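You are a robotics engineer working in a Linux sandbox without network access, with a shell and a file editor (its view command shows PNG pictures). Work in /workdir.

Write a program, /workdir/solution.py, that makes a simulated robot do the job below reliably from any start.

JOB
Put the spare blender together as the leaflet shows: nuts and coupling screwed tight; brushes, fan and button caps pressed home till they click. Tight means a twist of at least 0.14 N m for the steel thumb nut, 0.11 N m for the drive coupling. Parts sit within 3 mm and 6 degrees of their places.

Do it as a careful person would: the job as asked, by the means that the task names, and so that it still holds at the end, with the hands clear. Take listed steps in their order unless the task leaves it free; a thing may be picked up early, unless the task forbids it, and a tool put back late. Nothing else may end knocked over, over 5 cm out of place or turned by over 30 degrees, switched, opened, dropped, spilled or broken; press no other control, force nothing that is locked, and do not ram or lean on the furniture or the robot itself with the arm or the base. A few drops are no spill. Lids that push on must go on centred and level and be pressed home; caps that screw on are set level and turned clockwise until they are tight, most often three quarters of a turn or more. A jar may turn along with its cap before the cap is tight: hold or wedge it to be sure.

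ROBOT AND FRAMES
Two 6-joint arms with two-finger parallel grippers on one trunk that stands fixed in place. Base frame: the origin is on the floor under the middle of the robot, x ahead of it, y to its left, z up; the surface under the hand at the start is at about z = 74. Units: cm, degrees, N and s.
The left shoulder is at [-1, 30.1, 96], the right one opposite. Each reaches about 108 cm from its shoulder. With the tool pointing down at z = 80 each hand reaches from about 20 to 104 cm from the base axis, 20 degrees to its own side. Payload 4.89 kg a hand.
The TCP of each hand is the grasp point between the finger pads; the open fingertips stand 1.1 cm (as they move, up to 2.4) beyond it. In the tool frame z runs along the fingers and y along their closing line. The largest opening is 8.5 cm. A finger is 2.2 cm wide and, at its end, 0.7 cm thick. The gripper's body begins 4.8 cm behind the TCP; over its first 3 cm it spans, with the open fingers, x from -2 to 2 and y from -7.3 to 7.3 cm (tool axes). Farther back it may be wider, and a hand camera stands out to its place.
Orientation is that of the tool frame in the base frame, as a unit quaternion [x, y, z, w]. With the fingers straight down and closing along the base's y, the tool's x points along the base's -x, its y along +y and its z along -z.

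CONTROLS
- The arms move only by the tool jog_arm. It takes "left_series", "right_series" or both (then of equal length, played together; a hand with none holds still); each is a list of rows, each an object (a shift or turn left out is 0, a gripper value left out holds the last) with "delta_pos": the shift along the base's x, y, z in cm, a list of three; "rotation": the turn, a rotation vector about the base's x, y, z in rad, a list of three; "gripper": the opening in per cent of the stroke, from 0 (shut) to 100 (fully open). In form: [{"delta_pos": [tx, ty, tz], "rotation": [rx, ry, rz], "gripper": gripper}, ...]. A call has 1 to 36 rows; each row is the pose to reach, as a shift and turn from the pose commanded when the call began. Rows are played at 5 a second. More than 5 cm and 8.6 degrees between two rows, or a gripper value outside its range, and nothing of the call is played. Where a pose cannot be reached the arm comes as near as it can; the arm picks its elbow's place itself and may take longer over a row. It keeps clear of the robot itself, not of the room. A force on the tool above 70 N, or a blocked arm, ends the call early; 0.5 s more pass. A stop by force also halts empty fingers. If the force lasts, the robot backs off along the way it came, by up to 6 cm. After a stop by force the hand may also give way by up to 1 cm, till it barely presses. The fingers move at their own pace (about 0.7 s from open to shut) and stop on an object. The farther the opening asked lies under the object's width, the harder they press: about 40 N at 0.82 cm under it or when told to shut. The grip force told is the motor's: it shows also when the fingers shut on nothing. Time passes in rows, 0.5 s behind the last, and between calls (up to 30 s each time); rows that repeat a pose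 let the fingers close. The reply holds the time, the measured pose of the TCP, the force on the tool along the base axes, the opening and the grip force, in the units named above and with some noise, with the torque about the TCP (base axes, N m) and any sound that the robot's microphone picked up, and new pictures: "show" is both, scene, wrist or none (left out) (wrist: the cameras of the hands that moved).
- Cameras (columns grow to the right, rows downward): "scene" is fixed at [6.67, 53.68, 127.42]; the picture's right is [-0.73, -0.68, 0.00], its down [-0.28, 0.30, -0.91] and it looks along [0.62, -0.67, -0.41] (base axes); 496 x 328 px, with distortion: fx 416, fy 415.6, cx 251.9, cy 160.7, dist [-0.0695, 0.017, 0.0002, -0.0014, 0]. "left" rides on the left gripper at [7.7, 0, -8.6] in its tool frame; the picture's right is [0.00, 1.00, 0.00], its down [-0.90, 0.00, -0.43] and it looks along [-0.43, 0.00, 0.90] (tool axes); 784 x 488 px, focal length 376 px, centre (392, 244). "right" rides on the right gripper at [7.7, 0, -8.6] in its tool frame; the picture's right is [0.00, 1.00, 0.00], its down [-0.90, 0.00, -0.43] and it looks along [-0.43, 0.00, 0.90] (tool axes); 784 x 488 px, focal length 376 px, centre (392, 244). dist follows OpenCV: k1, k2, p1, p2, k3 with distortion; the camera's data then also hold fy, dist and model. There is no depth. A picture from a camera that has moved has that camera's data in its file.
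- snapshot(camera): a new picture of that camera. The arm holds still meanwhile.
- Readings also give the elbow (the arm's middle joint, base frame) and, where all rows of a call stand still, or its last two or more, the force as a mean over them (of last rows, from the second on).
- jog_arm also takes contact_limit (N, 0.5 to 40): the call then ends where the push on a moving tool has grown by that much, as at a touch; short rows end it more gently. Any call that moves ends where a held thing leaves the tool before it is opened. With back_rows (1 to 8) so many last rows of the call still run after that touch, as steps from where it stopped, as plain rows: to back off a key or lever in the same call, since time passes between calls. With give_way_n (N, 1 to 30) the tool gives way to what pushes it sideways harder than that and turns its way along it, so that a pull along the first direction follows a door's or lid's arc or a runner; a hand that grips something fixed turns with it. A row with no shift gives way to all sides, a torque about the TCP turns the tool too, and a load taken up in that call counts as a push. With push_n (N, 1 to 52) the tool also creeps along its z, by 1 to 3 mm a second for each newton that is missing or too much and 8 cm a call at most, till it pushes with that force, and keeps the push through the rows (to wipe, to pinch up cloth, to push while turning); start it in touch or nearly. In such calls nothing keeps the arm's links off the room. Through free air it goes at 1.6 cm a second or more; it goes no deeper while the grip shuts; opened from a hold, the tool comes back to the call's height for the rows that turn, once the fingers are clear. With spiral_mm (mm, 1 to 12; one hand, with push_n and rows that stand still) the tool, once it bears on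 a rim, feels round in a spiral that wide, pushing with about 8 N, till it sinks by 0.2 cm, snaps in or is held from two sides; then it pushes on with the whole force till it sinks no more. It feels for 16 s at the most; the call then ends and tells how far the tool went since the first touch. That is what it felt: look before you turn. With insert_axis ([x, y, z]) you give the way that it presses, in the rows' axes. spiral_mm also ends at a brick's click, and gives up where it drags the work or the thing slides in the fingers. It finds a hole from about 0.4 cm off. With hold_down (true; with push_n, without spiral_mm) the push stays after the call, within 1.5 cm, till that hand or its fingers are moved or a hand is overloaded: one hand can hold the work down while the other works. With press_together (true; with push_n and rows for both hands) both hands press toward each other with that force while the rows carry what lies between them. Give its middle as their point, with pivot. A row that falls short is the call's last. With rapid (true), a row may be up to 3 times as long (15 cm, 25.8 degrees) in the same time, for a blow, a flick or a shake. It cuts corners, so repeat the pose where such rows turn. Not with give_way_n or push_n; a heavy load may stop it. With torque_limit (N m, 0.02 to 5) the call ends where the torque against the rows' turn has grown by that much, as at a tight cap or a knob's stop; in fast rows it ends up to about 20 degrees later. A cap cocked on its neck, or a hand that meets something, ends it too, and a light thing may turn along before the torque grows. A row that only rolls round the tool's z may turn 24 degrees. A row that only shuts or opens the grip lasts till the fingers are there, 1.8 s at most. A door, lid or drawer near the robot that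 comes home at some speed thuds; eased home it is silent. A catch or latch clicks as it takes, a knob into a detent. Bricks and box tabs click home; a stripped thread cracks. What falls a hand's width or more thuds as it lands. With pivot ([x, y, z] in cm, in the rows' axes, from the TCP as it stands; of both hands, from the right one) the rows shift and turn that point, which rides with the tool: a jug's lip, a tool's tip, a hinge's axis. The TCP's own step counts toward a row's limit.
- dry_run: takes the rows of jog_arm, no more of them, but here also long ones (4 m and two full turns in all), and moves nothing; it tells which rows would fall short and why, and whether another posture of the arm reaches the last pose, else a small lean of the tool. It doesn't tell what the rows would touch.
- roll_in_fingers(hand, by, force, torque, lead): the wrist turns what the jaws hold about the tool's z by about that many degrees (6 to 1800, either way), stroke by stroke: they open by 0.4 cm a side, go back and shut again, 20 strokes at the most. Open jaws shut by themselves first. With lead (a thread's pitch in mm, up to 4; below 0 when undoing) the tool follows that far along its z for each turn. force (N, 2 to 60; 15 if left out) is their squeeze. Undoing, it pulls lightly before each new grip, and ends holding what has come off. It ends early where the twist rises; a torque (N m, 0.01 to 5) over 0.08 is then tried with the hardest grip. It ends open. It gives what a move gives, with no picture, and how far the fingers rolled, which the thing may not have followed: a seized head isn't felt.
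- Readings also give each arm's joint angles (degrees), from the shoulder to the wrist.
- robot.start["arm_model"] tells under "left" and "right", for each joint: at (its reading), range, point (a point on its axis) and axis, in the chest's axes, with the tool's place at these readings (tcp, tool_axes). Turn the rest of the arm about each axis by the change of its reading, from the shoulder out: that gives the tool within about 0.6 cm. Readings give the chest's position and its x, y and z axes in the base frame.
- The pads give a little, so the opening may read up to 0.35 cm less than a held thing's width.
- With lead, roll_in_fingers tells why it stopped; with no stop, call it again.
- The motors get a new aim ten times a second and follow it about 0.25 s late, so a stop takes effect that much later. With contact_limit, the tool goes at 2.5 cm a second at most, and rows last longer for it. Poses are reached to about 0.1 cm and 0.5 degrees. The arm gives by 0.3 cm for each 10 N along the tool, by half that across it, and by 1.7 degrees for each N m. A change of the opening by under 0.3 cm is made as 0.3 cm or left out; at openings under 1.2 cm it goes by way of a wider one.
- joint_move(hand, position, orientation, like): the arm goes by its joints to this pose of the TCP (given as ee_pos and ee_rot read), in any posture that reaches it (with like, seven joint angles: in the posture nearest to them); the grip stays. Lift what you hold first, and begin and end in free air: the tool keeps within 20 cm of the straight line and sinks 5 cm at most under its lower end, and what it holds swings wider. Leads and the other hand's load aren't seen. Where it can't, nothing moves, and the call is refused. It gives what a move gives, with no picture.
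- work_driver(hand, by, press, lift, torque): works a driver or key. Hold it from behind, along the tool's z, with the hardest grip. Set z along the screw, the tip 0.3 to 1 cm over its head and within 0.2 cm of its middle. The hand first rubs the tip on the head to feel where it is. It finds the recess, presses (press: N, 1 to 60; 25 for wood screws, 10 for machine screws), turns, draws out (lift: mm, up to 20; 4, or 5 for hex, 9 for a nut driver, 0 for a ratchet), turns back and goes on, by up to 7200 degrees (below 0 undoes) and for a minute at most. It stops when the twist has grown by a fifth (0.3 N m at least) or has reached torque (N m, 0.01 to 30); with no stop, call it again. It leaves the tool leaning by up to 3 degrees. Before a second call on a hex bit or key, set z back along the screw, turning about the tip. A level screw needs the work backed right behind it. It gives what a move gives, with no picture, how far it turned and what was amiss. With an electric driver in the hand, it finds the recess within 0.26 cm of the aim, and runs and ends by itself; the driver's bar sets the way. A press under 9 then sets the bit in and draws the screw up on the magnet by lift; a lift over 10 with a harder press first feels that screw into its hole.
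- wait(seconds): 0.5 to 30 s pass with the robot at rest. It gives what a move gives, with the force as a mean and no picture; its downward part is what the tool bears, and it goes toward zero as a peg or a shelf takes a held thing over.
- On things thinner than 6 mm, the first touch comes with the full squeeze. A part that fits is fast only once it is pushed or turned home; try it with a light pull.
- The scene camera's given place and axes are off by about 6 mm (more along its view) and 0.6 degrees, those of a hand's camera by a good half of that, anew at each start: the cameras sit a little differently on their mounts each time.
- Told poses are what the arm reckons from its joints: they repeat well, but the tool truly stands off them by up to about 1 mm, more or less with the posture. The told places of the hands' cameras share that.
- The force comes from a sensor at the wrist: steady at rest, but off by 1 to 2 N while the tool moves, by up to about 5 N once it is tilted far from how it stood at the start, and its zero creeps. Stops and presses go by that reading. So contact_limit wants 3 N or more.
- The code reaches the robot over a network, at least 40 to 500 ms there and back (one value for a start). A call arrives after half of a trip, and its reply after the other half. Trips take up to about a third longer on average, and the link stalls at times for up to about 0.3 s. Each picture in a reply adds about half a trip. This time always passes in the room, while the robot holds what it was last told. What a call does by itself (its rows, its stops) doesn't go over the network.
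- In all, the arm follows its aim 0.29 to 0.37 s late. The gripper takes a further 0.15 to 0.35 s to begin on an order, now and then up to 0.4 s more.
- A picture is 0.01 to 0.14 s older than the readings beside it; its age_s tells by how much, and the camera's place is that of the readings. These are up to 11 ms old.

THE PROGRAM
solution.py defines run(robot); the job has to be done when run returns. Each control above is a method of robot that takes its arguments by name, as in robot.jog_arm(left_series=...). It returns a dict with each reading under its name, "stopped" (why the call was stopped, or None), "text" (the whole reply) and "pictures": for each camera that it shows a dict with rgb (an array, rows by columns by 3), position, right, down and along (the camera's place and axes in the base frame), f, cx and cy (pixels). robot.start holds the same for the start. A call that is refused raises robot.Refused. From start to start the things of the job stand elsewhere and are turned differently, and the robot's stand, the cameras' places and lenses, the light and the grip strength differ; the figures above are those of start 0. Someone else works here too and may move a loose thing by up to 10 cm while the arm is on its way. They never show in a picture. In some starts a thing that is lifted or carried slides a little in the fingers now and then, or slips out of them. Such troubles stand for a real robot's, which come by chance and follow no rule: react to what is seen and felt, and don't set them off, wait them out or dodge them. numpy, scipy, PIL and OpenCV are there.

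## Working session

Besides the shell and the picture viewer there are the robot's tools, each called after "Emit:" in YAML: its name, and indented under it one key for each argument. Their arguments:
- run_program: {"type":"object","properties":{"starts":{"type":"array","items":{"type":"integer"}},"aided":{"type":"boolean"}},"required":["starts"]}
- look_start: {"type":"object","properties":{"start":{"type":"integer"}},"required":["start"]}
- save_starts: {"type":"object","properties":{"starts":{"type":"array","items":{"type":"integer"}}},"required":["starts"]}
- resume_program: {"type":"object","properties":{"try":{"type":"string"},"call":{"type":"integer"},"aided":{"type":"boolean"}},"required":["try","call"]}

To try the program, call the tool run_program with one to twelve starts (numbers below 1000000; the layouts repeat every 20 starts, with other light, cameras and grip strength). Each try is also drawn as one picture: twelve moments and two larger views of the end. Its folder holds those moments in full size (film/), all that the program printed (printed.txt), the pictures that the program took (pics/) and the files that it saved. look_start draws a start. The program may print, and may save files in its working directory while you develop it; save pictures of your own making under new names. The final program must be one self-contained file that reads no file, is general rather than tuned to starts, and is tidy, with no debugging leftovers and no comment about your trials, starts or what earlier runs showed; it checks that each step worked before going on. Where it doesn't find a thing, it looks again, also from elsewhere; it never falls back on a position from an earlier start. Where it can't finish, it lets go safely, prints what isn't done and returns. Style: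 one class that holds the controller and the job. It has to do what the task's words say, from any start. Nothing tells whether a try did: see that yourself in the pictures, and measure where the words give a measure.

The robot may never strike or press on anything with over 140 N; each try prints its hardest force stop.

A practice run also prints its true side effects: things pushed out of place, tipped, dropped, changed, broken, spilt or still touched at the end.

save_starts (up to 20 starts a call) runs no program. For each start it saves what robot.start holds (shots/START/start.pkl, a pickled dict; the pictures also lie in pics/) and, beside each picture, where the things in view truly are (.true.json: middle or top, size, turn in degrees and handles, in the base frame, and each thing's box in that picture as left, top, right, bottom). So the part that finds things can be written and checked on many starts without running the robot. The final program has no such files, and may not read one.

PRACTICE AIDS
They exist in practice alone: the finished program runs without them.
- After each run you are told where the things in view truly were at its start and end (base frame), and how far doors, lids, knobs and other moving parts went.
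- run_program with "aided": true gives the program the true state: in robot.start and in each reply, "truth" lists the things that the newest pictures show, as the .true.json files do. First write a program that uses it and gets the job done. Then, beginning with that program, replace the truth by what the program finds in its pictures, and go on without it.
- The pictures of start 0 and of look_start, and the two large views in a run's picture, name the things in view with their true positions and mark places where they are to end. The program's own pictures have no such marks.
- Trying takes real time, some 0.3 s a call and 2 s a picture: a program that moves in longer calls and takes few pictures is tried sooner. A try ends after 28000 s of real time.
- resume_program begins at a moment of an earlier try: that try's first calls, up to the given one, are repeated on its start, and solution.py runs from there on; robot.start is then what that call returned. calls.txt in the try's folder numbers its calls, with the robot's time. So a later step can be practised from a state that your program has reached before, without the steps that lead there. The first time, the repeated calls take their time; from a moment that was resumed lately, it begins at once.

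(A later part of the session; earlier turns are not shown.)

```bash
cd /workdir && sed -n 1055,1445p final/solution.py
```

```text
    # ---- planning ----

    @staticmethod
    def edge_grasps(pose, leans):
        """Ways to take the board by its side edges when it lies back up: the pads level and no lower than the table."""
        face = pose @ frame(bounds(SHAPES['board'])[0], (0, 90, 0))
        slant = np.clip(np.arctan2(face[2, 1], face[2, 2]), -0.28, 0.28)
        face, width, found = face @ frame(turn=(-np.degrees(slant), 0, 0)), 6 * np.cos(slant) + 0.2 * np.sin(abs(slant)), []
        for lean, half, along in product(leans, (0, 180), (1.0, 1.8)):
            tool = face @ spin(half) @ pinch((np.sign(lean) * along, 0, -0.6 - 3 * np.sin(abs(slant))), 0, lean, width)
            pads = carry(tool, [(1.1 * i, (width / 2 + 0.7) * j, reach_of_tips(width)) for i in PAIR for j in PAIR])
            back = max(0, TABLE - 0.03 - pads[:, 2].min()) / max(face[2, 2], 0.1)
            if back < 0.65:
                found.append((shifted(tool, back * face[:3, 2]), width))
        return found

    def grasps(self, kind, pose, leans):
        """Ways to take a resting thing: the tool's pose and the width between the pads."""
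        spec, (middle, across, _) = KINDS[kind], bounds(SHAPES[kind])
        height, inverted, found = 2 * middle[2], pose[2, 2] < -0.9, []
        flipped = pose @ frame((0, 0, height), (180, 0, 0))
        if kind == 'housing' and abs(pose[2, 2]) < 0.6:
            for end, (x, y, way), half, lean in product((pose, flipped), spec.holds, (0, 180), leans):
                if lean > 0 and not x * y:
                    found.append((end @ pinch((x, y, spec.low), way + half, lean, spec.width), spec.width))
        elif kind in BULKY or abs(pose[2, 2]) > 0.9:
            low = min(spec.low, 0.25) if inverted and not spec.period else spec.low
            for (x, y, way), lean, offset in product(spec.holds, leans, spec.offsets):
                for yaw in range(0, 360, 12) if way is None else (way, way + 180):
                    aside = frame((np.sign(lean) * max(1.7 - across, 0) if inverted else offset, 0, 0))
                    found.append(((flipped if inverted else pose) @ frame((x, y, low), (0, 0, yaw)) @ aside
                                  @ pinch((0, 0, 0), 0, lean, spec.width), spec.width))
        elif kind == 'board' and pose[2, 0] > 0:
            found = self.edge_grasps(pose, leans)
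        elif kind == 'board':
            for lean, half in product(leans, (0, 180)):
                block = pose @ frame((-0.35, 1.58, 2.6 if lean else 2.15), (0, -90, 0))
                found.append((block @ spin(half) @ pinch((0, 0, 0), 0, lean, 1.6), 1.6))
        else:
            heading, under = np.degrees(np.arctan2(pose[1, 2], pose[0, 2])), (0, 0, min(across - 0.13, 1.3))
            for lean, half in product(leans, (0, 180)):
                neck = max(1.7, height - 0.43) if abs(lean) > 40 else max(height - 0.7, height / 2)
                found.append((pinch(carry(pose, (0, 0, neck)) - under, heading + half, lean, spec.width), spec.width))
                if abs(lean) < 40 and abs(pose[2, 2]) < 0.15:
                    found.append((pinch(carry(pose, middle) - under, heading + half + 90, lean, height), height))
        return found

    @staticmethod
    def makeshift_grasps(kind, pose):
        """Ways to get some hold of a thing that is hemmed in: aslant, off its middle or by its upper part."""
        points, size = carry(pose, skin(kind)), bounds(SHAPES[kind])[1]
        middle, axis = carry(pose, bounds(SHAPES[kind])[0]), pose[:, 0 if kind == 'board' and abs(pose[2, 0]) < 0.9 else 2]
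        yaws = np.degrees(np.arctan2(axis[1], axis[0])) + np.arange(0, 360, 90 if kind == 'board' else 15)
        heights = points[:, 2].min() + 0.15, max(middle[2] - 0.25, points[:, 2].max() - 2)
        found = []
        for yaw, aside, height, lean in product(yaws, np.linspace(-1.2, 1.2, 7), heights, LEANS):
            spot = pointing((*middle[:2], height), yaw) @ frame((aside * size, 0, 0))
            x, y, z = carry(inverse(pinch(spot[:3, 3], yaw, lean, 1)), points).T
            met, firmly = ((np.abs(x) < 1.3 - margin) & (z < 2.63 - margin) for margin in (0, 0.35))
            if firmly.any() and np.ptp(y[met]) < min(np.ptp(y[firmly]) + 0.1, 7.5):
                width, centre = np.ptp(y[met]), (y[met].min() + y[met].max()) / 2
                if width > (0.15 if kind == 'board' else 0.8 * min(KINDS[kind].width, np.ptp(SHAPES[kind][:, 5:7]))):
                    found.append((pinch(carry(spot, (0, centre, 0)), yaw, lean, width), width))
        return found

    def best_goal(self, hand, thing, hold, width, goals, cache=None):
        """Among poses for a held thing the one that suits the hand best, with its strain."""
        cache, best = {} if cache is None else cache, (np.inf, None)
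        for goal in goals:
            tool = goal @ inverse(hold)
            key = hand, (np.round(tool, 1) + 0.0).tobytes()
            if key not in cache:
                cache[key] = self.strain(hand, tool, max(width + 0.7, 1.4), thing)
            if cache[key] < best[0]:
                best = cache[key], goal
        return best

    def plan(self, thing, pose, goals, leans, hands):
        """The best way to take a thing from a pose to one of the goals, if any; without leans, by a makeshift grasp."""
        grasps = self.grasps(thing.kind, pose, leans) if leans else self.makeshift_grasps(thing.kind, pose)
        slack, picks = 1.4 if leans else 0.6, []
        for hand, (tool, width) in product(hands, grasps):
            hold = inverse(tool) @ pose
            if (goals[0] @ inverse(hold))[2, 2] < -0.45:
                lever = norm(carry(hold, bounds(SHAPES[thing.kind])[0])[:2])
                barred = sum(3 * (tool[:3, 1] @ old[:3, 1]) ** 4 + 8 * np.exp(-norm(turn_of(inverse(old) @ tool)) / 25)
                             for old in thing.barred)
                if barred < 13:
                    picks.append((self.strain(hand, tool, width + slack, thing) + 0.3 * lever + barred, hand, hold, width))
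        best, cache = None, {}
        for strain, hand, hold, width in sorted(picks, key=lambda pick: pick[0]):
            if strain >= (best.strain if best else np.inf):
                break
            more, goal = self.best_goal(hand, thing, hold, width, goals, cache)
            if strain + more < (best.strain if best else np.inf):
                best = Record(strain=strain + more, hand=hand, thing=thing, hold=hold, width=width, opening=width + slack,
                              makeshift=not leans, goals=goals, goal=goal)
        return best

    def open_spots(self, thing):
        """Places on the table within easy reach that have room for a thing, the best first."""
        across = min(bounds(SHAPES[thing.kind])[1], 7)
        spots = np.array(list(product(np.arange(max(self.front + across + 8, 38), self.leaflet - across - 3),
                                      np.arange(self.wall + 20, self.border - across - 3))))
        room = self.room_at(spots, thing) - across
        remote = (3 * norm(spots - HANDOVER[:2, 3], axis=1) if thing.kind == 'board'
                  else norm(spots - thing.pose[:2, 3], axis=1) + np.abs(spots[:, 1] - self.middle))
        merit = np.minimum(room, 6) - 0.05 * remote
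        for _ in range(5):
            best = merit.argmax()
            if room[best] > 1.5:
                yield spots[best]
            merit[norm(spots - spots[best], axis=1) < 8] = -np.inf

    def resting_places(self, thing, tilt):
        """Sets of poses in which a thing can be set down with this tilt, the best first."""
        flat = thing.kind == 'board' or thing.kind == 'housing' and tilt
        yaws = [spin(yaw) for yaw in range(0, 360, 360 if flat else 12)]
        if thing.kind in STANDS and not tilt:
            stand = self.find(STANDS[thing.kind])
            for y in (-2.4, 2.4) if thing.kind == 'brush' else (0,):
                hole = stand.pose @ frame((0, y, SHAPES[stand.kind][0, 6] - 0.7))
                if self.room_at(hole[None, :2, 3], thing, stand) > 1:
                    yield [hole @ yaw for yaw in yaws]
        elif tilt in KINDS[thing.kind].tilts:
            for spot, heading in product(self.open_spots(thing), range(0, 360, 45 if tilt % 180 else 360)):
                place = frame((*spot, TABLE + 1.4 * (tilt == 270)), (0, 0, heading)) @ stance(thing.kind, tilt)
                places = [place @ yaw for yaw in yaws if thing.kind not in BULKY or self.fits_in(thing, place @ yaw)]
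                if places:
                    yield places

    def fits_in(self, thing, pose):
        """Tells whether a thing in this pose stays on the table and off all others."""
        x, y, _ = carry(pose, skin(thing.kind)).T
        return self.on_table(Record(x=x + 1, y=y + 1)).all() and self.room_at(np.c_[x, y], thing).min() > 1

    def room_at(self, spots, *without):
        points = np.vstack([carry(thing.pose, skin(thing.kind))[:, :2] for thing in self.things
                            if not thing.lost and not any(thing is other for other in without)])
        return cKDTree(points).query(spots)[0]

    def rescue(self, thing):
        """A move that takes a hemmed-in or leaning thing out into the open, just as it lies."""
        foot = (*carry(thing.pose, bounds(SHAPES[thing.kind])[0])[:2], carry(thing.pose, skin(thing.kind))[:, 2].min())
        places = [frame((*spot, TABLE + 0.2), (0, 0, heading)) @ shifted(thing.pose, -np.array(foot))
                  for spot, heading in product(list(self.open_spots(thing))[:2], range(0, 360, 45))]
        if not places or thing.kind in BULKY:
            return None
        regular = thing.kind != 'board' and self.plan(thing, thing.pose, places, LEANS, HANDS)
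        return regular or self.plan(thing, thing.pose, places, None, HANDS)

    def board_move(self, board, goals):
        """The next move of the board. Where it lies flat, the left hand is to hand it over: that move has no goals."""
        if abs(board.pose[2, 2]) > 0.9:
            return (self.plan(board, board.pose, goals, (0,), ['right'])
                    or self.plan(board, board.pose, goals, LEANS, ['right']))
        plan = self.plan(board, board.pose, [board.pose], (0,), ['left'])
        if plan:
            plan.goals = None
        for places in () if plan else self.resting_places(board, 270 if board.pose[2, 0] > 0 else 90):
            if not plan and self.plan(board, places[0], places, (0,), ['left']):
                plan = self.plan(board, board.pose, places, LEANS, HANDS)
        return plan

    def next_move(self, thing, goals):
        """The move that takes a thing to one of the goals, or else to a place from which it can go on."""
        if thing.kind == 'board':
            return None if thing.askew else self.board_move(thing, goals)
        best = not thing.askew and self.plan(thing, thing.pose, goals, (0,), ['right'])
        if best and best.strain < 6:
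            return best
        stands = list(self.resting_places(thing, 0))
        for places in stands:
            for hand in HANDS:
                first = self.plan(thing, thing.pose, places, LEANS, [hand])
                then = first and self.plan(thing, first.goal, goals, (0,), ['right'])
                if then:
                    first.strain += then.strain + 4
                    if not best or first.strain < best.strain:
                        best = first
                    break
            if best and best.strain < 14:
                break
        if best:
            return best
        useful = stands[:2]
        for tilt in (90, 180, 270):
            onward = useful[:8]
            for places in self.resting_places(thing, tilt):
                if any(self.plan(thing, places[0], target, LEANS, ['right']) for target in onward):
                    useful.append(places)
                    first = self.plan(thing, thing.pose, places, LEANS, HANDS)
                    if first:
                        first.strain += tilt / 2
                        return first
        return None

    # ---- the survey ----

    def scan(self, hand, stops):
        views = []
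        for x, y, lean in stops:
            pose = pointing((x, y, 101), 0, lean)
            arm = posture(hand, pose)
            if arm and 12 < arm.bend < 145:
                self.glide(hand, pose, 8.5)
                views.append(self.look(hand))
        return views

    def scan_table(self):
        """Views of the whole table by the left hand, then by the right one; each time from other places."""
        shift = (0, -6, 4)[self.scans % 3]
        self.scans += 1
        rows, (left, centre, right) = np.array([33, 44, 57, 71, 82]) + shift, np.array([12, -12, -35]) + abs(shift)
        self.glide('right', pointing((50, -35, 104)))
        views = self.scan('left', [(x, left, 0) for x in rows] + [(80 + shift, left, -20)])
        self.glide('left', self.berth('left'))
        return views + self.scan('right', [(x, right, 0) for x in rows] + [(80 + shift, y, -20) for y in (right, centre)]
                                 + [(x, centre, 0) for x in rows[::-1]])

    def align(self, views, doubt):
        """Measures on the plate how the views' camera sits on its mount: roughly from each view's own fit, then finely."""
        body, points, marks = [(SHAPES['plate'], np.eye(4))], skin('plate')[::25], []
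        for view in views:
            guess = self.sweep(view, body, self.plate.pose, 2.5)
            seen = self.fit([view], body, guess, (1, 1, 1, 1, 1, 3), spans=(8, 6, 4, 3, 2))
            if seen.match > 0.45:
                marks.append((view, self.project(view, carry(seen.pose, points))))

        def assume(values):
            self.mount_error[views[0].hand] = frame(values[6:9], values[9:])
            return self.plate.pose @ frame(values[:3], values[3:6])

        def misfit(values):
            placed = carry(assume(values), points)
            errors = [0.3 * (self.project(view, placed) - pixels).ravel() for view, pixels in marks]
            return np.hstack([values / np.r_[doubt, MOUNT_DOUBT], *errors])

        guess = assume(least_squares(misfit, np.zeros(12), loss='soft_l1').x)
        return self.fit(views, body, guess, doubt, spans=(8, 6, 4, 3, 2, 1.5), calibrate=True)

    def calibrate(self):
        """Measures the plate and the right hand's camera from several sides; tells whether the views agree."""
        views = []
        for yaw, lean in ((-80, 0), (0, -20), (0, 15), (80, 0), (80, -20)):
            pose = pointing(self.plate.pose[:3, 3] + (0, 0, 1.5), yaw, lean) @ frame((0, 0, -19))
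            if np.isfinite(self.strain('right', pose, 8.5)):
                self.glide('right', pose)
                views.append(self.look('right'))
        if not views:
            return False
        for _ in range(2):
            found = self.align(views, (1, 1, 0.5, 0.05, 0.05, 5))
            self.plate.pose = levelled(found.pose, TABLE)
        return found.match > 0.55

    def survey(self):
        for _ in range(3):
            views = self.scan_table()
            self.gauge_wood(views)
            if self.find_plate(views, self.chart(views, *AREA)) and self.calibrate():
                break
        else:
            raise RuntimeError('the base plate and the deck are not to be made out')
        self.plate.seat = True
        for _ in range(2):
            self.align([view for view in views if view.hand == 'left'], [0.01] * 6)
        self.find_parts(views, self.chart(views, *AREA))
        for thing in [thing for thing in self.things if thing.lost]:
            self.search(thing)

    def look_around(self, point):
        """Views from above of the table around a point."""
        hand = 'right' if posture('right', pointing((point[0] + 9, point[1] + 6, 100))) or point[1] < -5 else 'left'
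        self.park(OTHER[hand])
        views = []
        for x, y in ((-4, -7), (-4, 7), (6, 7), (6, -7)):
            place = np.array([point[0] + x, max(point[1] + y, self.wall + 22), 97])
            poses = [pointing(place - (back, 0, 0), 0, -2 * back) for back in (0, 6, 12)]
            pose = next((pose for pose in poses if np.isfinite(self.strain(hand, pose, 8.5))), None)
            if pose is not None:
                self.travel(hand, pose, 8.5)
                views.append(self.look(hand))
        self.park('left')
        return views

    def search_on(self, views, thing, host, wide):
        """Likely poses of a lost thing on the host, or on the table if there is no host."""
        kind, screens = thing.kind, self.bodies()
        floor, middle = host.pose[2, 3] + SHAPES[host.kind][0, 6] if host else TABLE, (host or thing).pose[:2, 3]
        chart = self.chart(views, *(AREA if wide and not host else (middle - 17, middle + 17)), floor)
        anywhere = not host and (kind == 'board' or kind in BULKY or wide and not thing.sure)
        allowed = self.on_table(chart) if anywhere else self.may_lie(chart, host)
        if kind not in BULKY:
            allowed &= self.beside_others(chart, kind, host)
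        for decoy in (decoy.pose for decoy in self.decoys if decoy.kind == kind and not decoy.askew):
            allowed &= np.hypot(chart.x - decoy[0, 3], chart.y - decoy[1, 3]) > 1.5
        found = []
        for seen in self.seek(views, chart, kind, KINDS[kind].tilts, 1, allowed)[:3]:
            best = self.best_views(views, kind, seen.pose, screens, 3)
            seen = self.examine_askew(best, kind, seen, screens) if kind in BULKY else seen
            found.append(self.recognise(best, kind, seen, screens))
        found = [seen for seen in found if not host or kind != 'fan' or abs(seen.pose[2, 2]) > 0.9]
        return [seen for seen in found if kind in BULKY or self.apart(kind, seen.pose)]

    def paint_spots(self, views, kind, around):
        """The places around a point, at any height and clear of known things, where a thing's paint shows most."""
        solids = SHAPES[kind]
        paint = int(solids[(solids[:, 2] * solids[:, 3] * (solids[:, 6] - solids[:, 5])).argmax(), 9])
        grid = np.moveaxis(np.mgrid[-11:11:0.4, -11:11:0.4, 0.5:15:0.4], 0, -1) + (*around, TABLE)
        clear = np.array([sample(view.clear, self.project(view, grid)) > 127 for view in views])
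        votes = sum(likeness(self.shades_at(view, grid), paint) * shown for view, shown in zip(views, clear))
        score = gaussian_filter(votes / np.maximum(clear.sum(0), 3), 1)
        grid, score = grid[score > 0.3], score[score > 0.3]
        for others, pose in self.bodies():
            score[distance(others, carry(inverse(pose), grid)) < (1 if others is solids else 0.1)] = 0
        for _ in range(3):
            if score.any():
                yield grid[score.argmax()]
                score[norm(grid - grid[score.argmax()], axis=1) < 2.5] = 0

    def search_askew(self, views, kind, around):
        """Likely poses of a lost thing that leans on others; they count less, since a free fit comes easier."""
        screens, found = self.bodies(), []
        decoys = [decoy.pose for decoy in self.decoys if decoy.kind == kind and decoy.askew]
        for point in self.paint_spots(views, kind, around):
            best = self.best_views(views, kind, frame(point), screens, 4)
            seen = self.rate(best, kind, self.examine_anyhow(best, kind, point, screens), screens)
            seen.score *= 0.9 * self.resting(kind, seen.pose, screens)
            new = self.apart(kind, seen.pose) and all(norm((seen.pose - decoy)[:3, 3]) > 1.5 for decoy in decoys)
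            if seen.match > 0.55 and new:
                found.append(seen)
        return found

    def search(self, thing):
        """Finds a thing that was moved or has fallen: first near its last place, then on the whole table."""
        deck, small, found = self.find('deck'), bounds(SHAPES[thing.kind])[2] < 3, []
        hosts = [host for host in [deck, self.find('block')] + [self.plate] * (not deck.seat) if small and not host.lost]
        if thing.kind in BULKY:
            hosts = [self.find('housing') if thing is deck and self.find('housing').seat else self.plate]
        for wide, enough in ((False, 0.58), (True, 0.45)):
            if wide:
                self.travel('right', pointing((50, -35, 104)))
            views = self.scan_table() if wide else self.look_around(thing.pose[:2, 3])
            if small and not wide and len(views) > 2 and norm((thing.pose - self.plate.pose)[:2, 3]) < 10:
                self.locate(views, self.plate)
            for host in [None] + hosts if views else ():
                if wide or not host or norm(host.pose[:2, 3] - thing.pose[:2, 3]) < 18:
                    found += self.search_on(views, thing, host, wide)
            best = max(found, key=lambda seen: seen.score, default=Record(score=0, pose=thing.pose))
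            if views and best.score < 0.75 and thing.kind not in BULKY:
                found += self.search_askew(views, thing.kind, (best if wide else thing).pose[:2, 3])
                best = max([best] + found, key=lambda seen: seen.score)
            if best.score > enough and (wide or not best.askew):
                thing.pose, thing.askew, thing.lost, thing.sure, thing.fallen = best.pose, best.askew, False, False, True
                if thing.kind == 'board':
                    self.find_holder(views, thing)
                return
        self.decoys = []

    def search_assembly(self):
        """Finds the plate with all that is on it after it was moved."""
        group = self.assembly()
        top = next(thing for kind in ('deck', 'housing', 'plate') for thing in group if thing.kind == kind)
        views, middle = self.look_around(top.pose[:2, 3]), top.pose[:2, 3]
        for thing in group:
            thing.lost = True
        found = self.seek(views, self.chart(views, middle - 22, middle + 22, top.pose[2, 3]), top.kind, [0], 1, True)
        if not found or found[0].score < 0.3:
            raise RuntimeError('the plate is not to be seen')
        change = found[0].pose @ spin(180 * (found[0].pose[:3, 0] @ top.pose[:3, 0] < 0)) @ inverse(top.pose)
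        for thing in group:
            thing.pose, thing.lost = levelled(change @ thing.pose, thing.pose[2, 3]), False

    # ---- handling ----

    def side_view(self, hand, tool, width, point):
        """A second, higher pose of the tool from which the hand's camera sees a point from another side."""
        roll, load = posture(hand, tool).roll if posture(hand, tool) else 0, self.load_of(hand)
        covered = load and load.thing.kind == 'deck'
        poses = [frame(point, (0, 0, yaw)) @ shifted(tool, -point) for yaw in (70, -70, 45, -45) if not covered]
        poses += [shifted(tool, spin(bearing)[:3, :3] @ np.cross(tool[:3, 1], (0, 0, -10 if covered else -6)))
                  for bearing in (135, 225, 90, 270)]
        for pose, lift in ((pose, lift) for lift in (3, 6) for pose in poses):
            arm, gaps = self.gaps(hand, raised(pose, lift), width, load and load.thing, load)
            if arm and 12 < arm.bend < 148 and abs(arm.roll) < 168 and abs(arm.roll - roll) < 100 and gaps.min() > 1.3:
                return raised(pose, lift)
        return raised(tool, 5)

    def sight(self, plan):
```

```bash
cd /workdir && sed -n 1445,1865p final/solution.py
```

```text
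    def sight(self, plan):
        """Measures a thing from two places over it; tells whether the plan still holds."""
        hand, thing, opening = plan.hand, plan.thing, plan.opening
        above, views, guesses = short_of(plan, 5), [], [(thing.pose, 1.0)]
        for pose in (self.side_view(hand, above, opening, thing.pose[:3, 3]), above):
            try:
                self.travel(hand, pose, opening)
            except RuntimeError:
                thing.barred.append(above)
                raise
            views.insert(0, self.look(hand))
            fits = [self.examine(views, thing.kind, *guess, self.bodies(thing), 0.15, thing.askew) for guess in guesses]
            seen = max(fits, key=lambda seen: seen.match)
            guesses.append((seen.pose, 0))
            if thing.fallen and not thing.askew and len(views) > 1:
                seen = self.recognise(views, thing.kind, seen, self.bodies(thing), 1.1)
            doubtful, absent = seen.match < 0.4 or seen.match * seen.paint < 0.055, seen.count > 20 and seen.match < 0.2
            if doubtful if len(views) > 1 else absent:
                thing.lost = True
                if not thing.sure:
                    self.decoys.append(Record(**vars(thing)))
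                raise RuntimeError(f'the {thing.kind} is not where it was')
        gap = carry(seen.pose, skin(thing.kind))[:, 2].min() - TABLE
        if gap < (0 if thing.kind in STANDS and seen.pose[2, 2] > 0.9 else 0.3):
            seen.pose[2, 3] -= gap
        shift, turn = seen.pose[:3, 3] - thing.pose[:3, 3], turn_of(inverse(thing.pose) @ seen.pose)
        if thing.kind == 'board' and abs(seen.pose[2, 2]) < 0.9:
            level = shifted(turned(thing.pose, (0, 0, thing.pose[2, :3] @ turn)), shift * (1, 1, 0))
            plan.hold = plan.hold @ inverse(level) @ seen.pose
        thing.pose, thing.sure, thing.fallen = seen.pose, True, thing.askew or thing.fallen and seen.pose[2, 2] < 0.9
        return norm(shift) < 0.6 and norm(turn) < 5

    def take(self, plan):
        hand, thing = plan.hand, plan.thing
        tool, before = short_of(plan, 0), short_of(plan, 3)
        way = (tool - before)[:3, 3]
        self.glide(hand, before, step=2.5)
        self.settle(hand, before)
        if self.nudge(hand, way, 0.5, contact_limit=8):
            self.nudge(hand, -4 / 3 * way)
            thing.lost = True
            thing.barred.append(tool)
            raise RuntimeError(f'the fingers met something over the {thing.kind}')
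        self.settle(hand, tool)
        spec, unloaded, width = KINDS[thing.kind], self.state[hand + '_wrist_force'][2], plan.width
        if plan.makeshift and (thing.kind != 'board' or width < 1):
            width = min(width, spec.width, np.ptp(SHAPES[thing.kind][:, 5:7]))
        self.grip(hand, max(width - spec.squeeze, 0))
        hold = inverse(self.tool(hand)) @ thing.pose
        hold[1, 3] = plan.hold[1, 3]
        broad, giver = thing.kind in BULKY or thing.kind == 'board' and width > 1, self.load
        self.load = Record(hand=hand, thing=thing, hold=hold, width=np.clip(self.width(hand), width, plan.width),
                           source=giver.source if giver else thing.pose, unloaded=unloaded, broad=broad, tries=0)
        thing.barred.append(tool)
        if giver:
            self.relieve(giver)
        self.check_grip()
        view = self.look(hand)
        doubt = (0.06, 0.1, 0.02, 1, 0.3, 2) if broad else (0.06, 0.05, 0.01, 0.1, 0.1, 0.1)
        self.load.hold = self.measure_hold(view, doubt)[0]
        self.load.looks = self.measure_slide(view)[0]
        self.lift(2.5)
        thing.barred, thing.askew = [], False

    def give_up_place(self, thing):
        """Has a thing sought anew, and elsewhere first if what was seen of it may have been something else."""
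        if thing.fallen:
            self.decoys.append(Record(**vars(thing)))
        thing.lost, thing.barred = True, []

    def relieve(self, giver):
        """Takes the giving hand away, if the other one has got the thing."""
        if not self.gripping():
            self.load = giver
            raise RuntimeError(f'the {giver.thing.kind} was not handed over')
        self.grip(giver.hand, giver.width + 1.4)
        self.nudge(giver.hand, -8 * self.tool(giver.hand)[:3, 2], 2)
        self.park(giver.hand)

    def hand_over(self, board, goals):
        """Holds the board upright with the left hand, from which the right one takes it by its faces."""
        for _ in range(4):
            hold = self.load.hold
            self.park('right')
            self.travel('left', HANDOVER @ spin(180 * (hold[2, 0] < 0)) @ inverse(hold))
            self.check_grip()
            board.pose, board.fallen = self.tool('left') @ hold, True
            plan = self.plan(board, board.pose, goals, (0,), ['right'])
            if plan and self.sight(plan):
                self.take(plan)
                return plan
            self.load.hold = inverse(self.tool('left')) @ board.pose
        raise RuntimeError('the board was not handed over')

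    def lift(self, height):
        """Draws the held thing up; lets it go where it was if more than its own weight comes along."""
        load, start = self.load, self.tool(self.load.hand)
        self.nudge(load.hand, (0, 0, height), 0.5)
        self.check_grip()
        weight = min(load.unloaded, 0) - self.state[load.hand + '_wrist_force'][2]
        if weight > (9 if load.thing.kind in BULKY else 3.8):
            self.sink(start @ load.hold, 0)
            self.release()
            raise RuntimeError(f'the {load.thing.kind} is stuck')

    def gripping(self):
        hand, width = self.load.hand, self.load.width
        fits = max(width - 0.7, 0.4 * width) < self.width(hand) < min(width + 0.45, 1.6 * width)
        return fits and self.state[hand + '_grip_force'] > 4

    def check_grip(self):
        if not self.gripping():
            raise RuntimeError(f'the {self.load.thing.kind} is not in the fingers')

    def measure_hold(self, view, doubt, starts=((0, 0, 0),)):
        """How the thing sits in the fingers, and its match: the best of fits that begin so far aside, down and turned."""
        tool, solids = self.tool(self.load.hand), SHAPES[self.load.thing.kind]
        view, screens = Record(**{**vars(view), 'held': []}), self.bodies(self.load.thing)
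        grip = tool @ frame((0, 0, 1.8))
        body = [(solids, inverse(grip) @ tool @ self.load.hold)]
        axes = np.c_[np.cross(tool[:3, 1], (0, 0, 1)), tool[:3, 1], (0, 0, 1)]
        guesses = [shifted(grip, axes @ (aside, 0, -down)) @ frame(turn=(0, turn, 0)) for aside, down, turn in starts]
        ranges = [(5, 4, 3, 2, 1.5)] + [(16, 12, 9, 6, 4, 3, 2, 1.5)] * (self.load.thing.kind in BULKY)
        fits = [self.fit([view], body, guess, doubt, screens, spans, axes) for guess, spans in product(guesses, ranges)]
        found = max(fits, key=lambda seen: seen.match + 0.2 * min(seen.pose[2, 3] - grip[2, 3], 0))
        return inverse(tool) @ found.pose @ body[0][1], found.match

    def measure_slide(self, view):
        if self.load.broad:
            return self.measure_hold(view, (0.3, 0.1, 0.5, 1.5, 4, 3), list(product([0], (0, 0.4), (0, -6, 6))))
        return self.measure_hold(view, (0.005, 0.01, 0.5, 0.1, 0.1, 0.1), [(0, down, 0) for down in (0, 0.25, 0.5, 0.75)])

    def check_hold(self, view):
        """Allows for how the thing has slid in the fingers since it was gripped; tells whether it still sits well.

        The camera sees a held board only edge on, so there it is left to the touch."""
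        self.check_grip()
        if self.load.thing.kind == 'board':
            return True
        load, (looks, match), astray = self.load, self.measure_slide(view), False
        if not load.broad:
            starts = list(product((-1, -0.5, 0.5, 1), (-0.4, 0.1, 0.7), [0]))
            aside, better = self.measure_hold(view, (0.3, 0.01, 0.3, 0.1, 0.1, 0.1), starts)
            if better > match + 0.24:
                looks, astray = aside, True
        slide = looks @ inverse(load.looks)
        if load.broad or astray or not -0.35 < slide[2, 3] < 0.2:
            load.hold, load.looks = slide @ load.hold, looks
        return load.broad or not astray and norm(slide[:3, 3]) < 0.4

    def assembly(self):
        return [thing for thing in self.things if thing.seat]

    def locate(self, views, host):
        """Finds the host in the views, with all that is put together on the plate if it belongs there."""
        group = self.assembly() if host.seat else [host]
        screens = [(SHAPES[thing.kind], thing.pose) for thing in self.things
                   if not thing.lost and not any(thing is other for other in group + [self.load and self.load.thing])]
        bodies = [(SHAPES[thing.kind], inverse(host.pose) @ thing.pose) for thing in group]
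        placed = [(SHAPES[thing.kind], thing.pose) for thing in group]
        fullest = max(views, key=lambda view: len(self.contour(view, placed, screens)[0]))
        guess = self.sweep(fullest, bodies, host.pose, 0.6, screens=screens)
        found = self.fit(views, bodies, guess, (0.5, 0.5, 0.15, 0.1, 0.1, 3), screens)
        if found.match < 0.35:
            host.lost = True
            raise RuntimeError(f'the {host.kind} is not where it was')
        for thing, (_, offset) in zip(group, bodies):
            thing.pose = levelled(found.pose @ offset, thing.pose[2, 3])
        screens += [(SHAPES[thing.kind], thing.pose) for thing in group if thing is not host]
        found = self.fit(views, [(SHAPES[host.kind], np.eye(4))], host.pose, (0.15, 0.15, 0.05, 0.3, 0.3, 3), screens,
                         (7, 5, 4, 3, 2, 1.5))
        host.pose = levelled(found.pose, host.pose[2, 3])

    def aim(self, plan, host, entry, guide=None):
        """Carries the thing over its place and measures where that is."""
        hand, offset = plan.hand, inverse(host.pose) @ plan.goal
        above, views = raised(plan.goal @ inverse(self.load.hold), entry + (7 if plan.thing.kind == 'fan' else 3)), []
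        twice = guide or host.kind == 'holder' or plan.thing.kind in ('deck', 'coupling')
        for pose in ([self.side_view(hand, above, self.load.width, plan.goal[:3, 3])] if twice else []) + [above]:
            self.travel(hand, pose)
            self.check_grip()
            views.insert(0, self.look(hand))
        if not self.check_hold(views[0]) and host.seat:
            raise RuntimeError(f'the {plan.thing.kind} has slid in the fingers')
        self.locate(views, host)
        goal = host.pose @ offset
        if guide:
            body, tip = [(SHAPES[guide], np.eye(4))], raised(goal, entry)
            found = self.fit(views, body, self.sweep(views[0], body, tip, 0.3), (0.3, 0.3, 0.1, 0.1, 0.1, 0.1))
            if found.match > 0.35:
                goal[:2, 3] = found.pose[:2, 3]
        return goal

    def release(self):
        load = self.load
        load.thing.pose = self.tool(load.hand) @ load.hold
        self.load = None
        self.grip(load.hand, max(load.width + 0.7, 1.4))
        self.nudge(load.hand, (0, 0, 3))

    def height(self, goal):
        """How far the held thing is above the goal."""
        self.check_grip()
        return (self.tool(self.load.hand) @ self.load.hold)[2, 3] - goal[2, 3]

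    def sink(self, goal, beyond):
        """Goes down to a little beyond the goal, again after each touch that gives."""
        before, left = np.inf, self.height(goal)
        while before - left > 0.1 and left > 0.1:
            stopped = self.nudge(self.load.hand, (0, 0, -left - beyond), max(0.2, left / 24), contact_limit=8)
            before, left = left, self.height(goal)
            if not stopped:
                break

    def lower(self, goal, entry, beyond):
        above = raised(goal @ inverse(self.load.hold), entry + 0.5)
        self.glide(self.load.hand, above, step=1.5)
        self.settle(self.load.hand, above)
        self.sink(goal, beyond)

    def spiral(self):
        self.jog(self.load.hand, np.zeros((3, 3)), push_n=8, spiral_mm=4, insert_axis=[0, 0, -1])

    def feel(self, step, goal):
        """Works a part that has stayed on a rim further in, by a push or else in a spiral, for as long as that helps."""
        before = np.inf
        while step.caught < self.height(goal) < before - 0.15:
            before = self.height(goal)
            self.jog('right', np.zeros((3, 3)), push_n=16 if step.kind == 'seal' else 8)
            if self.height(goal) > max(step.caught, before - 0.15):
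                self.spiral()

    def press(self, forces):
        """Pushes harder and harder, till something clicks."""
        for force in forces:
            self.jog('right', np.zeros((4, 3)), push_n=force)
            if self.clicked:
                break
        self.nudge('right', (0, 0, 0.033 * force))

    def tamp(self, step):
        """Presses a part home with the fingertips on its top, where it can't slide in them."""
        self.grip('right', 1.2 if step.guide else 0)
        self.nudge('right', (0, 0, -2.6), 0.25, contact_limit=5)
        self.press((16, 26, 36, 46, 52) if step.click else (16, 32, 46))
        self.nudge('right', (0, 0, 3))

    def screw(self, step):
        """Rolls a part down its thread till the twist comes at once; undoes it if that comes too soon or never."""
        hand, rolled = self.load.hand, 0
        self.jog(hand, np.zeros((4, 3)), push_n=8)
        for _ in range(5):
            reply = self.call('roll_in_fingers', hand=hand, by=1440, force=15, torque=1.35 * step.twist, lead=1.0)
            rolled, tight = rolled + reply['fingers rolled'], 'torque' in (reply['stopped'] or '')
            if reply['stopped'] and (not tight or reply['fingers rolled'] < 45):
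                break
        if tight and rolled > 720:
            return True
        self.call('roll_in_fingers', hand=hand, by=-min(rolled + 360, 1800), force=30, lead=-1.0)
        self.grip(hand, self.load.width - KINDS[step.kind].squeeze)
        return False

    def find(self, kind):
        return next(thing for thing in self.things if thing.kind == kind)

    def stand_up(self, plan):
        """Puts a brush or the board into its stand."""
        thing = plan.thing
        for tries_left in (2, 1, 0):
            goal = plan.goal = self.aim(plan, self.find(STANDS[thing.kind]), 0.7)
            self.lower(goal, 0.7, 0)
            if self.height(goal) > 0.4:
                self.spiral()
            if self.height(goal) < 0.4 or not tries_left:
                break
            self.lift(1)
        self.release()
        thing.pose = raised(goal, -0.85) if thing.kind == 'brush' else raised(goal, -0.6) @ stance('board', 0)

    def set_down(self, plan):
        if plan.thing.kind in STANDS and plan.goal[2, 2] > 0.9:
            return self.stand_up(plan)
        self.travel(plan.hand, raised(plan.goal @ inverse(self.load.hold), 1.2))
        rest = raised(plan.goal, min(0, TABLE - carry(plan.goal, skin(plan.thing.kind))[:, 2].min()))
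        self.sink(rest, 0.3)
        self.release()
        plan.thing.pose, plan.thing.lost = rest, False

    def fetch(self, step):
        """Takes a part for the step in the right hand, by way of a resting place if need be."""
        for _ in range(8):
            if any(thing.lost for thing in self.assembly()):
                self.search_assembly()
            needed = step.kind, STANDS.get(step.kind)
            for thing in [thing for thing in self.things if thing.lost and thing.kind in needed]:
                self.search(thing)
                if thing.lost:
                    raise RuntimeError(f'the {thing.kind} is not to be seen')
            seat = raised(self.find(step.host).pose @ step.seat, step.short)
            goals = [seat @ spin(yaw) for yaw in range(0, 360, KINDS[step.kind].period or 12)]
            things = [thing for thing in self.things if thing.kind == step.kind and not thing.seat]
            things = [thing for thing in things if thing.fallen] or things
            plans = list(filter(None, (self.next_move(thing, goals) for thing in things)))
            plan = min(plans, key=lambda plan: plan.strain) if plans else self.rescue(things[0])
            if not plan or len(plan.thing.barred) > 3:
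                self.give_up_place(plan.thing if plan else things[0])
                raise RuntimeError(f'no hand can get at the {step.kind}')
            self.park(OTHER[plan.hand])
            if self.sight(plan):
                self.take(plan)
                if plan.goals is goals:
                    return plan
                if not plan.goals:
                    return self.hand_over(plan.thing, goals)
                self.set_down(plan)
        raise RuntimeError(f'the {step.kind} does not stay where it is put')

    def confirm(self, thing, seat, fast):
        """Looks from two sides whether a part that was let go sits in its place."""
        above = raised(self.tool('right'), 2)
        self.glide('right', above)
        views = [self.look('right')]
        self.travel('right', self.side_view('right', above, self.width('right'), seat[:3, 3]))
        views.append(self.look('right'))
        body = [(SHAPES[thing.kind], frame(turn=turn_of(stance(thing.kind, 0))))]
        doubt = 0.15, 0.15, 0.4, 1, 1, 2 if KINDS[thing.kind].period else 0.01
        fits = [self.fit(views, body, raised(seat, lift), doubt, self.bodies(thing), (6, 4, 3, 2, 1.5))
                for lift in (0, 0.4, 0.8)]
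        seen = max(fits, key=lambda seen: seen.match)
        if not fast and seen.match < 0.35:
            thing.pose, thing.lost = seat, True
            raise RuntimeError(f'the {thing.kind} is not in its place')
        if not fast and seen.pose[2, 3] - seat[2, 3] > 0.45:
            thing.pose = seen.pose
            raise RuntimeError(f'the {thing.kind} sits too high')
        thing.pose = seat

    def enter(self, step, goal):
        """Takes the held part down onto or into its guide; tells whether it got there."""
        self.lower(goal, step.entry, 0 if step.short else 0.3)
        self.feel(step, goal)
        if not step.short and not step.twist:
            self.press((8, 16) if step.tight or self.height(goal) > 0.15 else (8,))
        missed_thread = step.kind == 'nut' and self.height(goal) < 0.2
        return self.clicked or self.height(goal) < step.caught and not missed_thread

    def insert(self, step, plan):
        thing, self.clicked = plan.thing, False
        for _ in range(2):
            goal = plan.goal = self.aim(plan, self.find(step.host), step.entry, step.guide)
            if self.enter(step, goal) and (not step.twist or self.screw(step)):
                break
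            self.lift(step.entry + 1 - self.height(goal))
        else:
            raise RuntimeError(f'the {step.kind} does not go in')
        self.release()
        if step.tight and not self.clicked:
            self.tamp(step)
        self.confirm(thing, raised(goal, -step.short), self.clicked or step.twist)
        if step.click and not self.clicked:
            raise RuntimeError(f'the {step.kind} has not clicked')
        thing.seat = True

    def recover(self):
        """Empties the hand after a mishap; at another place each time that this has failed."""
        load = self.load
        if load:
            load.thing.fallen = True
            self.park(OTHER[load.hand])
        if load and self.gripping():
            goals = (self.best_goal(load.hand, load.thing, load.hold, load.width, places)[1]
                     for tilt in (0, 270, 90, 180) for places in self.resting_places(load.thing, tilt))
            goal = next(islice((goal for goal in goals if goal is not None), load.tries, None), load.source)
            load.tries += 1
            self.set_down(Record(hand=load.hand, thing=load.thing, goal=goal))
        elif load:
            thing, place, self.load = load.thing, self.tool(load.hand) @ load.hold, None
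            thing.lost = norm((place - load.source)[:2, 3]) > 3
            thing.pose = place if thing.lost else load.source
            self.grip(load.hand, load.width + 0.7)
            self.nudge(load.hand, (0, 0, 4))

    def complete(self, step):
        for _ in range(16):
            try:
                self.recover()
                return self.insert(step, self.fetch(step))
            except MISHAPS as trouble:
                print(f'Mishap with the {step.kind}: {trouble}.')
        raise RuntimeError(f'the {step.kind} could not be put in')

    def withdraw(self):
        """Sets down what is still held and takes the hands away from the work."""
        for action in (self.recover, self.let_go, lambda: self.park('right'), lambda: self.park('left')):
            try:
                action()
            except MISHAPS as trouble:
                print(f'While withdrawing: {trouble}.')

    def let_go(self):
        if self.load:
            self.nudge(self.load.hand, (0, 0, -18), contact_limit=8)
            self.release()

    def run(self):
        done = 0
        try:
            self.survey()
            for step in STEPS:
                self.complete(step)
                done += 1
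            print('The blender is put together.')
        except MISHAPS as trouble:
            print(f'Not finished: {trouble}. Still to be put in: {", ".join(step.kind for step in STEPS[done:])}.')
        if self.wall is not None:
            self.withdraw()


def run(robot):
    Job(robot).run()
```

```bash
cd /workdir && sed -n 443,460p final/solution.py; sed -n 686,897p final/solution.py; cat /tmp/ed.py; cat dev/x31.py
```

```text
class Job:
    def __init__(self, robot):
        self.robot = robot
        self.state = dict(robot.start)
        self.mount_error = {hand: np.eye(4) for hand in HANDS}
        self.wood = {}
        self.things = []
        self.decoys = []
        self.plate = None
        self.load = None
        self.clicked = False
        self.scans = 0
        self.wall = self.front = self.leaflet = self.middle = self.border = self.vacant = self.parked = None

    # ---- pictures ----

    def view_of(self, picture, hand, tool, width):
        told = frame(picture['position'])
    # ---- finding things ----

    def bodies(self, without=None):
        return [(SHAPES[thing.kind], thing.pose) for thing in self.things if thing is not without and not thing.lost]

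    def add(self, kind, pose):
        self.things.append(Record(kind=kind, pose=pose, lost=False, sure=False, fallen=False, askew=False, seat=False,
                                  barred=[]))
        return self.things[-1]

    def examine(self, views, kind, pose, radius, screens=(), depth=0.03, askew=False):
        """Fits a thing that rests near the pose to the views, of which the first counts most."""
        solids = SHAPES[kind]
        lying = abs(pose[2, 2]) < 0.9
        turn = min(8, 40 / bounds(solids)[1]) if lying or KINDS[kind].period else 0.01
        tilt = 8 if askew else 3 if kind == 'board' else 0.1
        middle = frame(carry(pose, bounds(solids)[0]))
        body = [(solids, inverse(middle) @ pose)]
        if radius:
            middle = self.sweep(views[0], body, middle, radius, (0, -turn / 2, turn / 2) if turn > 1 else (0,), screens)
        if lying and kind == 'board':
            middle, depth = self.fit(views, body, middle, (1, 1, 1, 15, 15, 10), screens, (14, 12, 10, 8, 6)).pose, 0.3
        found = self.fit(views, body, middle, (0.5, 0.5, depth, tilt, tilt, max(turn, tilt * askew)), screens)
        found.pose, found.askew = found.pose @ body[0][1], askew
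        found.paint = self.paint_match(views, solids, found.pose, screens)
        return found

    def examine_askew(self, views, kind, seen, screens):
        """Betters the fit of a thing that may rest askew on others, by guesses that stray from the best one so far."""
        middle = frame(carry(seen.pose, bounds(SHAPES[kind])[0]))
        body = [(SHAPES[kind], inverse(middle) @ seen.pose)]
        best = Record(pose=middle, match=self.examine(views, kind, seen.pose, 0, screens).match + 0.1)
        for stray in np.random.default_rng(0).normal(size=(60, 6)) * (1.2, 1.2, 1.2, 8, 8, 8):
            guess = shifted(turned(best.pose, stray[3:]), stray[:3])
            found = self.fit(views, body, guess, (1, 1, 1, 10, 10, 10), screens, (30, 24, 18, 12, 8, 5, 3, 2))
            if found.match > best.match and norm(found.pose[:3, 3] - middle[:3, 3]) < 6:
                best = found
        return self.examine(views, kind, best.pose @ body[0][1], 0, screens)

    def examine_anyhow(self, views, kind, point, screens):
        """Fits a thing that may rest near a point in any attitude: by guesses at large, then around the best one."""
        middle, _, size = bounds(SHAPES[kind])
        body, best, merit = [(SHAPES[kind], frame(-middle))], frame(point), 0
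        for number, (shift, turn) in enumerate(np.random.default_rng(0).normal(size=(90, 2, 3))):
            guess = frame(point, 120 * turn) if number < 65 else turned(best, 12 * turn)
            found = self.fit(views, body, shifted(guess, 0.2 * size * shift), (0.6, 0.6, 0.6, 20, 20, 20), screens,
                             (12, 9, 6, 4, 3, 2))
            if found.match > merit:
                pose = found.pose @ body[0][1]
                found.match *= self.paint_match(views, SHAPES[kind], pose, screens) * self.resting(kind, pose, screens)
            if found.match > merit:
                best, merit = found.pose, found.match
        return self.examine(views, kind, best @ body[0][1], 0, screens, 0.3, True)

    @staticmethod
    def clearance(kind, pose, screens):
        """The gap between a thing and the table or the nearest other thing; below zero where it would be in them."""
        points = carry(pose, skin(kind))
        return min([points[:, 2].min() - TABLE] + [distance(solids, carry(inverse(place), points)).min()
                                                   for solids, place in screens if norm((place - pose)[:3, 3]) < 22])

    def resting(self, kind, pose, screens):
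        """One for a pose in which a thing touches others, less where it floats or is sunk into them."""
        return 1 / (1 + max(0, abs(self.clearance(kind, pose, screens)) - 0.25))

    def rate(self, views, kind, seen, screens):
        height = carry(seen.pose, skin(kind))[:, 2].min() - TABLE
        cover = max(self.overlap(views, kind, seen.pose, screens), 0.7 * (height > 0.4 and kind not in BULKY))
        marks, sunk = self.mark_match(views, kind, seen.pose, screens), max(0, -0.25 - height)
        seen.score = np.cbrt(seen.match * seen.paint * cover) * (0.8 + 0.6 * marks) / (1 + sunk)
        # An upturned nut shows all the edges of an upright one, and those of its collar besides.
        seen.score *= 1.2 if kind == 'nut' and seen.pose[2, 2] < -0.9 else 1
        return seen

    def best_views(self, views, kind, pose, screens, count=2):
        shown = [len(self.contour(view, [(SHAPES[kind], pose)], screens)[0]) * (1.0 if view.hand == 'right' else 0.7)
                 for view in views]
        order = np.argsort(shown)[::-1]
        return [views[i] for i in order if views[i].hand == views[order[0]].hand][:count]

    @staticmethod
    def other_stances(kind, pose):
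        """The other ways in which a thing may stand or lie at the same place."""
        middle, tilts = bounds(SHAPES[kind])[0], KINDS[kind].tilts
        if kind == 'board':
            stride = 90 if abs(pose[2, 2]) < 0.9 else 180 if pose[2, 3] > TABLE + 10 else 360
            turns = list(product((0, 180), range(0, 360, stride)))[1:]
            return [pose @ frame(middle, (0, 0, face)) @ frame(turn=(turn, 0, 0)) @ frame(-middle) for face, turn in turns]
        if kind == 'housing':
            upward = np.eye(3)[np.abs(pose[2, :3]).argmax()]
            return [pose @ frame(middle, 180 * upward) @ frame(-middle)] if abs(pose[2, 2]) < 0.9 else []
        foot = (*carry(pose, middle)[:2], carry(pose, skin(kind))[:, 2].min())
        return [frame(foot, (0, 0, yaw)) @ stance(kind, tilt)
                for tilt in tilts if len(tilts) > 1 for yaw in range(0, 360, 20 if tilt == 90 else 360)]

    def recognise(self, views, kind, seen, screens, bias=1.0):
        """The likeliest of a fit and those in which the thing stands or lies otherwise at the same place."""
        others = [self.examine(views, kind, pose, 1.2, screens, 0.1) for pose in self.other_stances(kind, seen.pose)]
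        options = [self.rate(views, kind, option, screens) for option in [seen] + others]
        return max(options, key=lambda option: option.score * (bias if option.pose[:3, 2] @ seen.pose[:3, 2] > 0.9 else 1))

    def room_on(self, chart, without=None):
        """How far each cell of the chart lies from the known things that stand on its floor."""
        free, cells = np.ones(chart.shape, np.uint8), np.dstack([chart.x, chart.y, np.full(chart.shape, chart.floor + 0.3)])
        for solids, pose in self.bodies(without):
            near = norm(cells[..., :2] - pose[:2, 3], axis=2) < 2 * bounds(solids)[2]
            free[near] &= distance(solids[solids[:, 8] == 0], carry(inverse(pose), cells[near])) > 0.1
        return cv2.distanceTransform(free, cv2.DIST_L2, 3) * CELL

    def beside_others(self, chart, kind, host=None):
        """The cells of a chart where known things leave room for one of this kind."""
        return (self.room_on(chart, host) > 0.6 * SHAPES[kind][:, 2:4].max(0).min()) | (kind == 'board')

    def seek(self, views, chart, kind, tilts, count, allowed):
        """Things of a kind that the views show at allowed cells of the chart, the surest first."""
        found, screens = [], self.bodies()
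        for tilt in tilts:
            for score, pose in self.spot(chart, kind, tilt, count + 2, allowed):
                if score > 0.12:
                    seen = self.examine(self.best_views(views, kind, pose, screens), kind, pose, 0.7, screens)
                    seen.score = np.sqrt(score * np.sqrt(max(seen.match, 0) * seen.paint))
                    found.append(seen)
        return sorted(found, key=lambda seen: -seen.score)

    def apart(self, kind, pose):
        """Tells whether a thing in this pose would be another one than those that are known."""
        middle = carry(pose, bounds(SHAPES[kind])[0])
        return all(distance(solids, carry(inverse(place), middle)) > -0.1
                   and norm(carry(place, bounds(solids)[0]) - middle) > 0.8 for solids, place in self.bodies())

    def gauge_wood(self, views):
        for hand in {view.hand for view in views}:
            pixels = [view.mixed[::4, ::4][view.clear[::4, ::4] > 0] for view in views if view.hand == hand]
            shades = shade_of(np.vstack(pixels))
            self.wood[hand] = np.median(shades[(shades[:, 1] > 0.08) & (shades[:, 2] > 0.2)], axis=0)

    @staticmethod
    def table_on(chart):
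        """The chart's bare wood, and the table that it outlines."""
        bare = cv2.morphologyEx((chart.bare > 0.3).astype(np.uint8), cv2.MORPH_OPEN, np.ones((5, 5), np.uint8))
        largest = max(cv2.findContours(bare, cv2.RETR_EXTERNAL, cv2.CHAIN_APPROX_SIMPLE)[0], key=cv2.contourArea)
        table = cv2.fillConvexPoly(np.zeros_like(bare), cv2.convexHull(largest), 1) > 0
        return (bare > 0) & table, table

    def find_bounds(self, chart, bare):
        """Where the table ends in front, at the wall on the right, and at the foot of the leaflet behind the plate."""
        row, column = np.round((self.plate.pose[:2, 3] - chart.low) / CELL).astype(int)
        reach = int(14 / CELL)
        across = bare[row - reach:row + reach].mean(0) > 0.15
        along = bare[:, column - reach:column + reach].mean(1) > 0.15
        self.wall = chart.low[1] + CELL * across.argmax() - 0.5
        self.front = chart.low[0] + CELL * along.argmax()
        self.leaflet = chart.low[0] + CELL * (row + reach + np.r_[along[row + reach:], False].argmin())
        self.middle = self.plate.pose[1, 3]
        self.border = 2 * self.middle - self.wall + 1.5
        self.parked = {hand: hull(posture(hand, self.berth(hand)), self.berth(hand)) for hand in HANDS}

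    def on_table(self, chart):
        """The cells of a chart that belong to this job's part of the table."""
        x, y = chart.x, chart.y
        off_leaflet = (x < self.leaflet) | (np.abs(y - self.middle) > 22)
        return off_leaflet & (x > self.front) & (y > self.wall) & (y < self.border)

    def may_lie(self, chart, host):
        """The cells of a chart where a thing can have come to rest: on the host, or on table that was bare."""
        if host:
            cells = np.dstack([chart.x, chart.y, np.full(chart.shape, chart.floor - 0.2)])
            return distance(SHAPES[host.kind][:1], carry(inverse(host.pose), cells)) < 0
        cells = np.dstack([chart.y - AREA[0][1], chart.x - AREA[0][0]]) / CELL
        return self.on_table(chart) & (sample(self.vacant, cells) > 0)

    def find_plate(self, views, chart):
        """Finds the plate, after the deck that looks much like it; tells whether both are there."""
        bare, table = self.table_on(chart)
        self.things = []
        for kind in ('deck', 'plate'):
            found = self.seek(views, chart, kind, [0], 1, table & self.beside_others(chart, kind))
            if not found or found[0].score < 0.38:
                return False
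            self.plate = self.add(kind, found[0].pose)
        self.find_bounds(chart, bare)
        return True

    def find_holder(self, views, board):
        """Finds the holder: under the board if that stands, else near its last place."""
        known = [thing for thing in self.things if thing.kind == 'holder']
        standing = board.pose[2, 2] > 0.9
        under = frame((*board.pose[:2, 3], TABLE), (0, 0, turn_of(board.pose)[2]))
        guess = under if standing or not known else known[0].pose
        screens = [] if standing else [(SHAPES['board'], board.pose)]
        views = self.best_views(views, 'holder', guess, screens)
        seen = self.examine(views, 'holder', guess, 0.7 if standing else 2, screens)
        if standing or not known or seen.match > 0.45:
            self.things = [thing for thing in self.things if thing.kind != 'holder']
            self.add('holder', seen.pose)

    def find_parts(self, views, chart):
        allowed = self.table_on(chart)[1] & self.on_table(chart)
        for kind in (kind for kind in KINDS if kind not in ('deck', 'plate', 'holder')):
            free = allowed & self.beside_others(chart, kind)
            found = self.seek(views, chart, kind, [90 if kind == 'brush' else 0], KINDS[kind].count, free)
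            for number in range(KINDS[kind].count):
                if number >= len(found) or found[number].score < 0.2:
                    self.add(kind, self.plate.pose).lost = True
                elif self.add(kind, found[number].pose).kind == 'board':
                    self.find_holder(views, self.things[-1])
        vacant = ((chart.bare > 0.2) | (self.room_on(chart) < 2)).astype(np.uint8)
        vacant = cv2.dilate(vacant, np.ones((3, 3), np.uint8))
        self.vacant = cv2.morphologyEx(vacant, cv2.MORPH_OPEN, np.ones((11, 11), np.uint8))

    # ---- moving ----

F='/workdir/final/solution.py'
def sub(a,b):
    s=open(F).read(); assert s.count(a)==1,(s.count(a),a); open(F,'w').write(s.replace(a,b))
def between(a,b,new):
    s=open(F).read(); i=s.index(a); k=s.index(b,i+1); open(F,'w').write(s[:i]+new+s[k:])

CASES=[(14,417),(10,313),(8,310),(11,73),(8,1066),(6,866),(8,761),(15,444),(6,476),(7,1205),(6,1955)]
def run(robot):
    best=None
    for s,n in CASES:
        d='/workdir/runs/044_start%d/'%s
        c=min(k for k in (int(f.split('_')[-1][:-4]) for f in glob.glob(d+'ck_*.pkl')) if k>=n)
        t=float([l for l in open(d+'calls.txt') if l.split()[0]==str(c)][0].split()[1])
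        if best is None or abs(t-robot.start['time'])<best[0]: best=abs(t-robot.start['time']),s,c
    print('case',best); j=Dev(robot); j.back('044_start%d/ck_%d.pkl'%best[1:])
    for t in j.things: t.askew=False
    j.decoys=[]; j.parked={hand: hull(posture(hand, j.berth(hand)), j.berth(hand)) for hand in HANDS}
    st=STEPS[j.k]
    for n in range(8):
        try: j.recover(); j.insert(st,j.fetch(st)); print('ok',n); break
        except MISHAPS as t: print('MISHAP',repr(t),'#%d'%j.n)
    j.withdraw()
    raise SystemError('practice build, not a solution')
```

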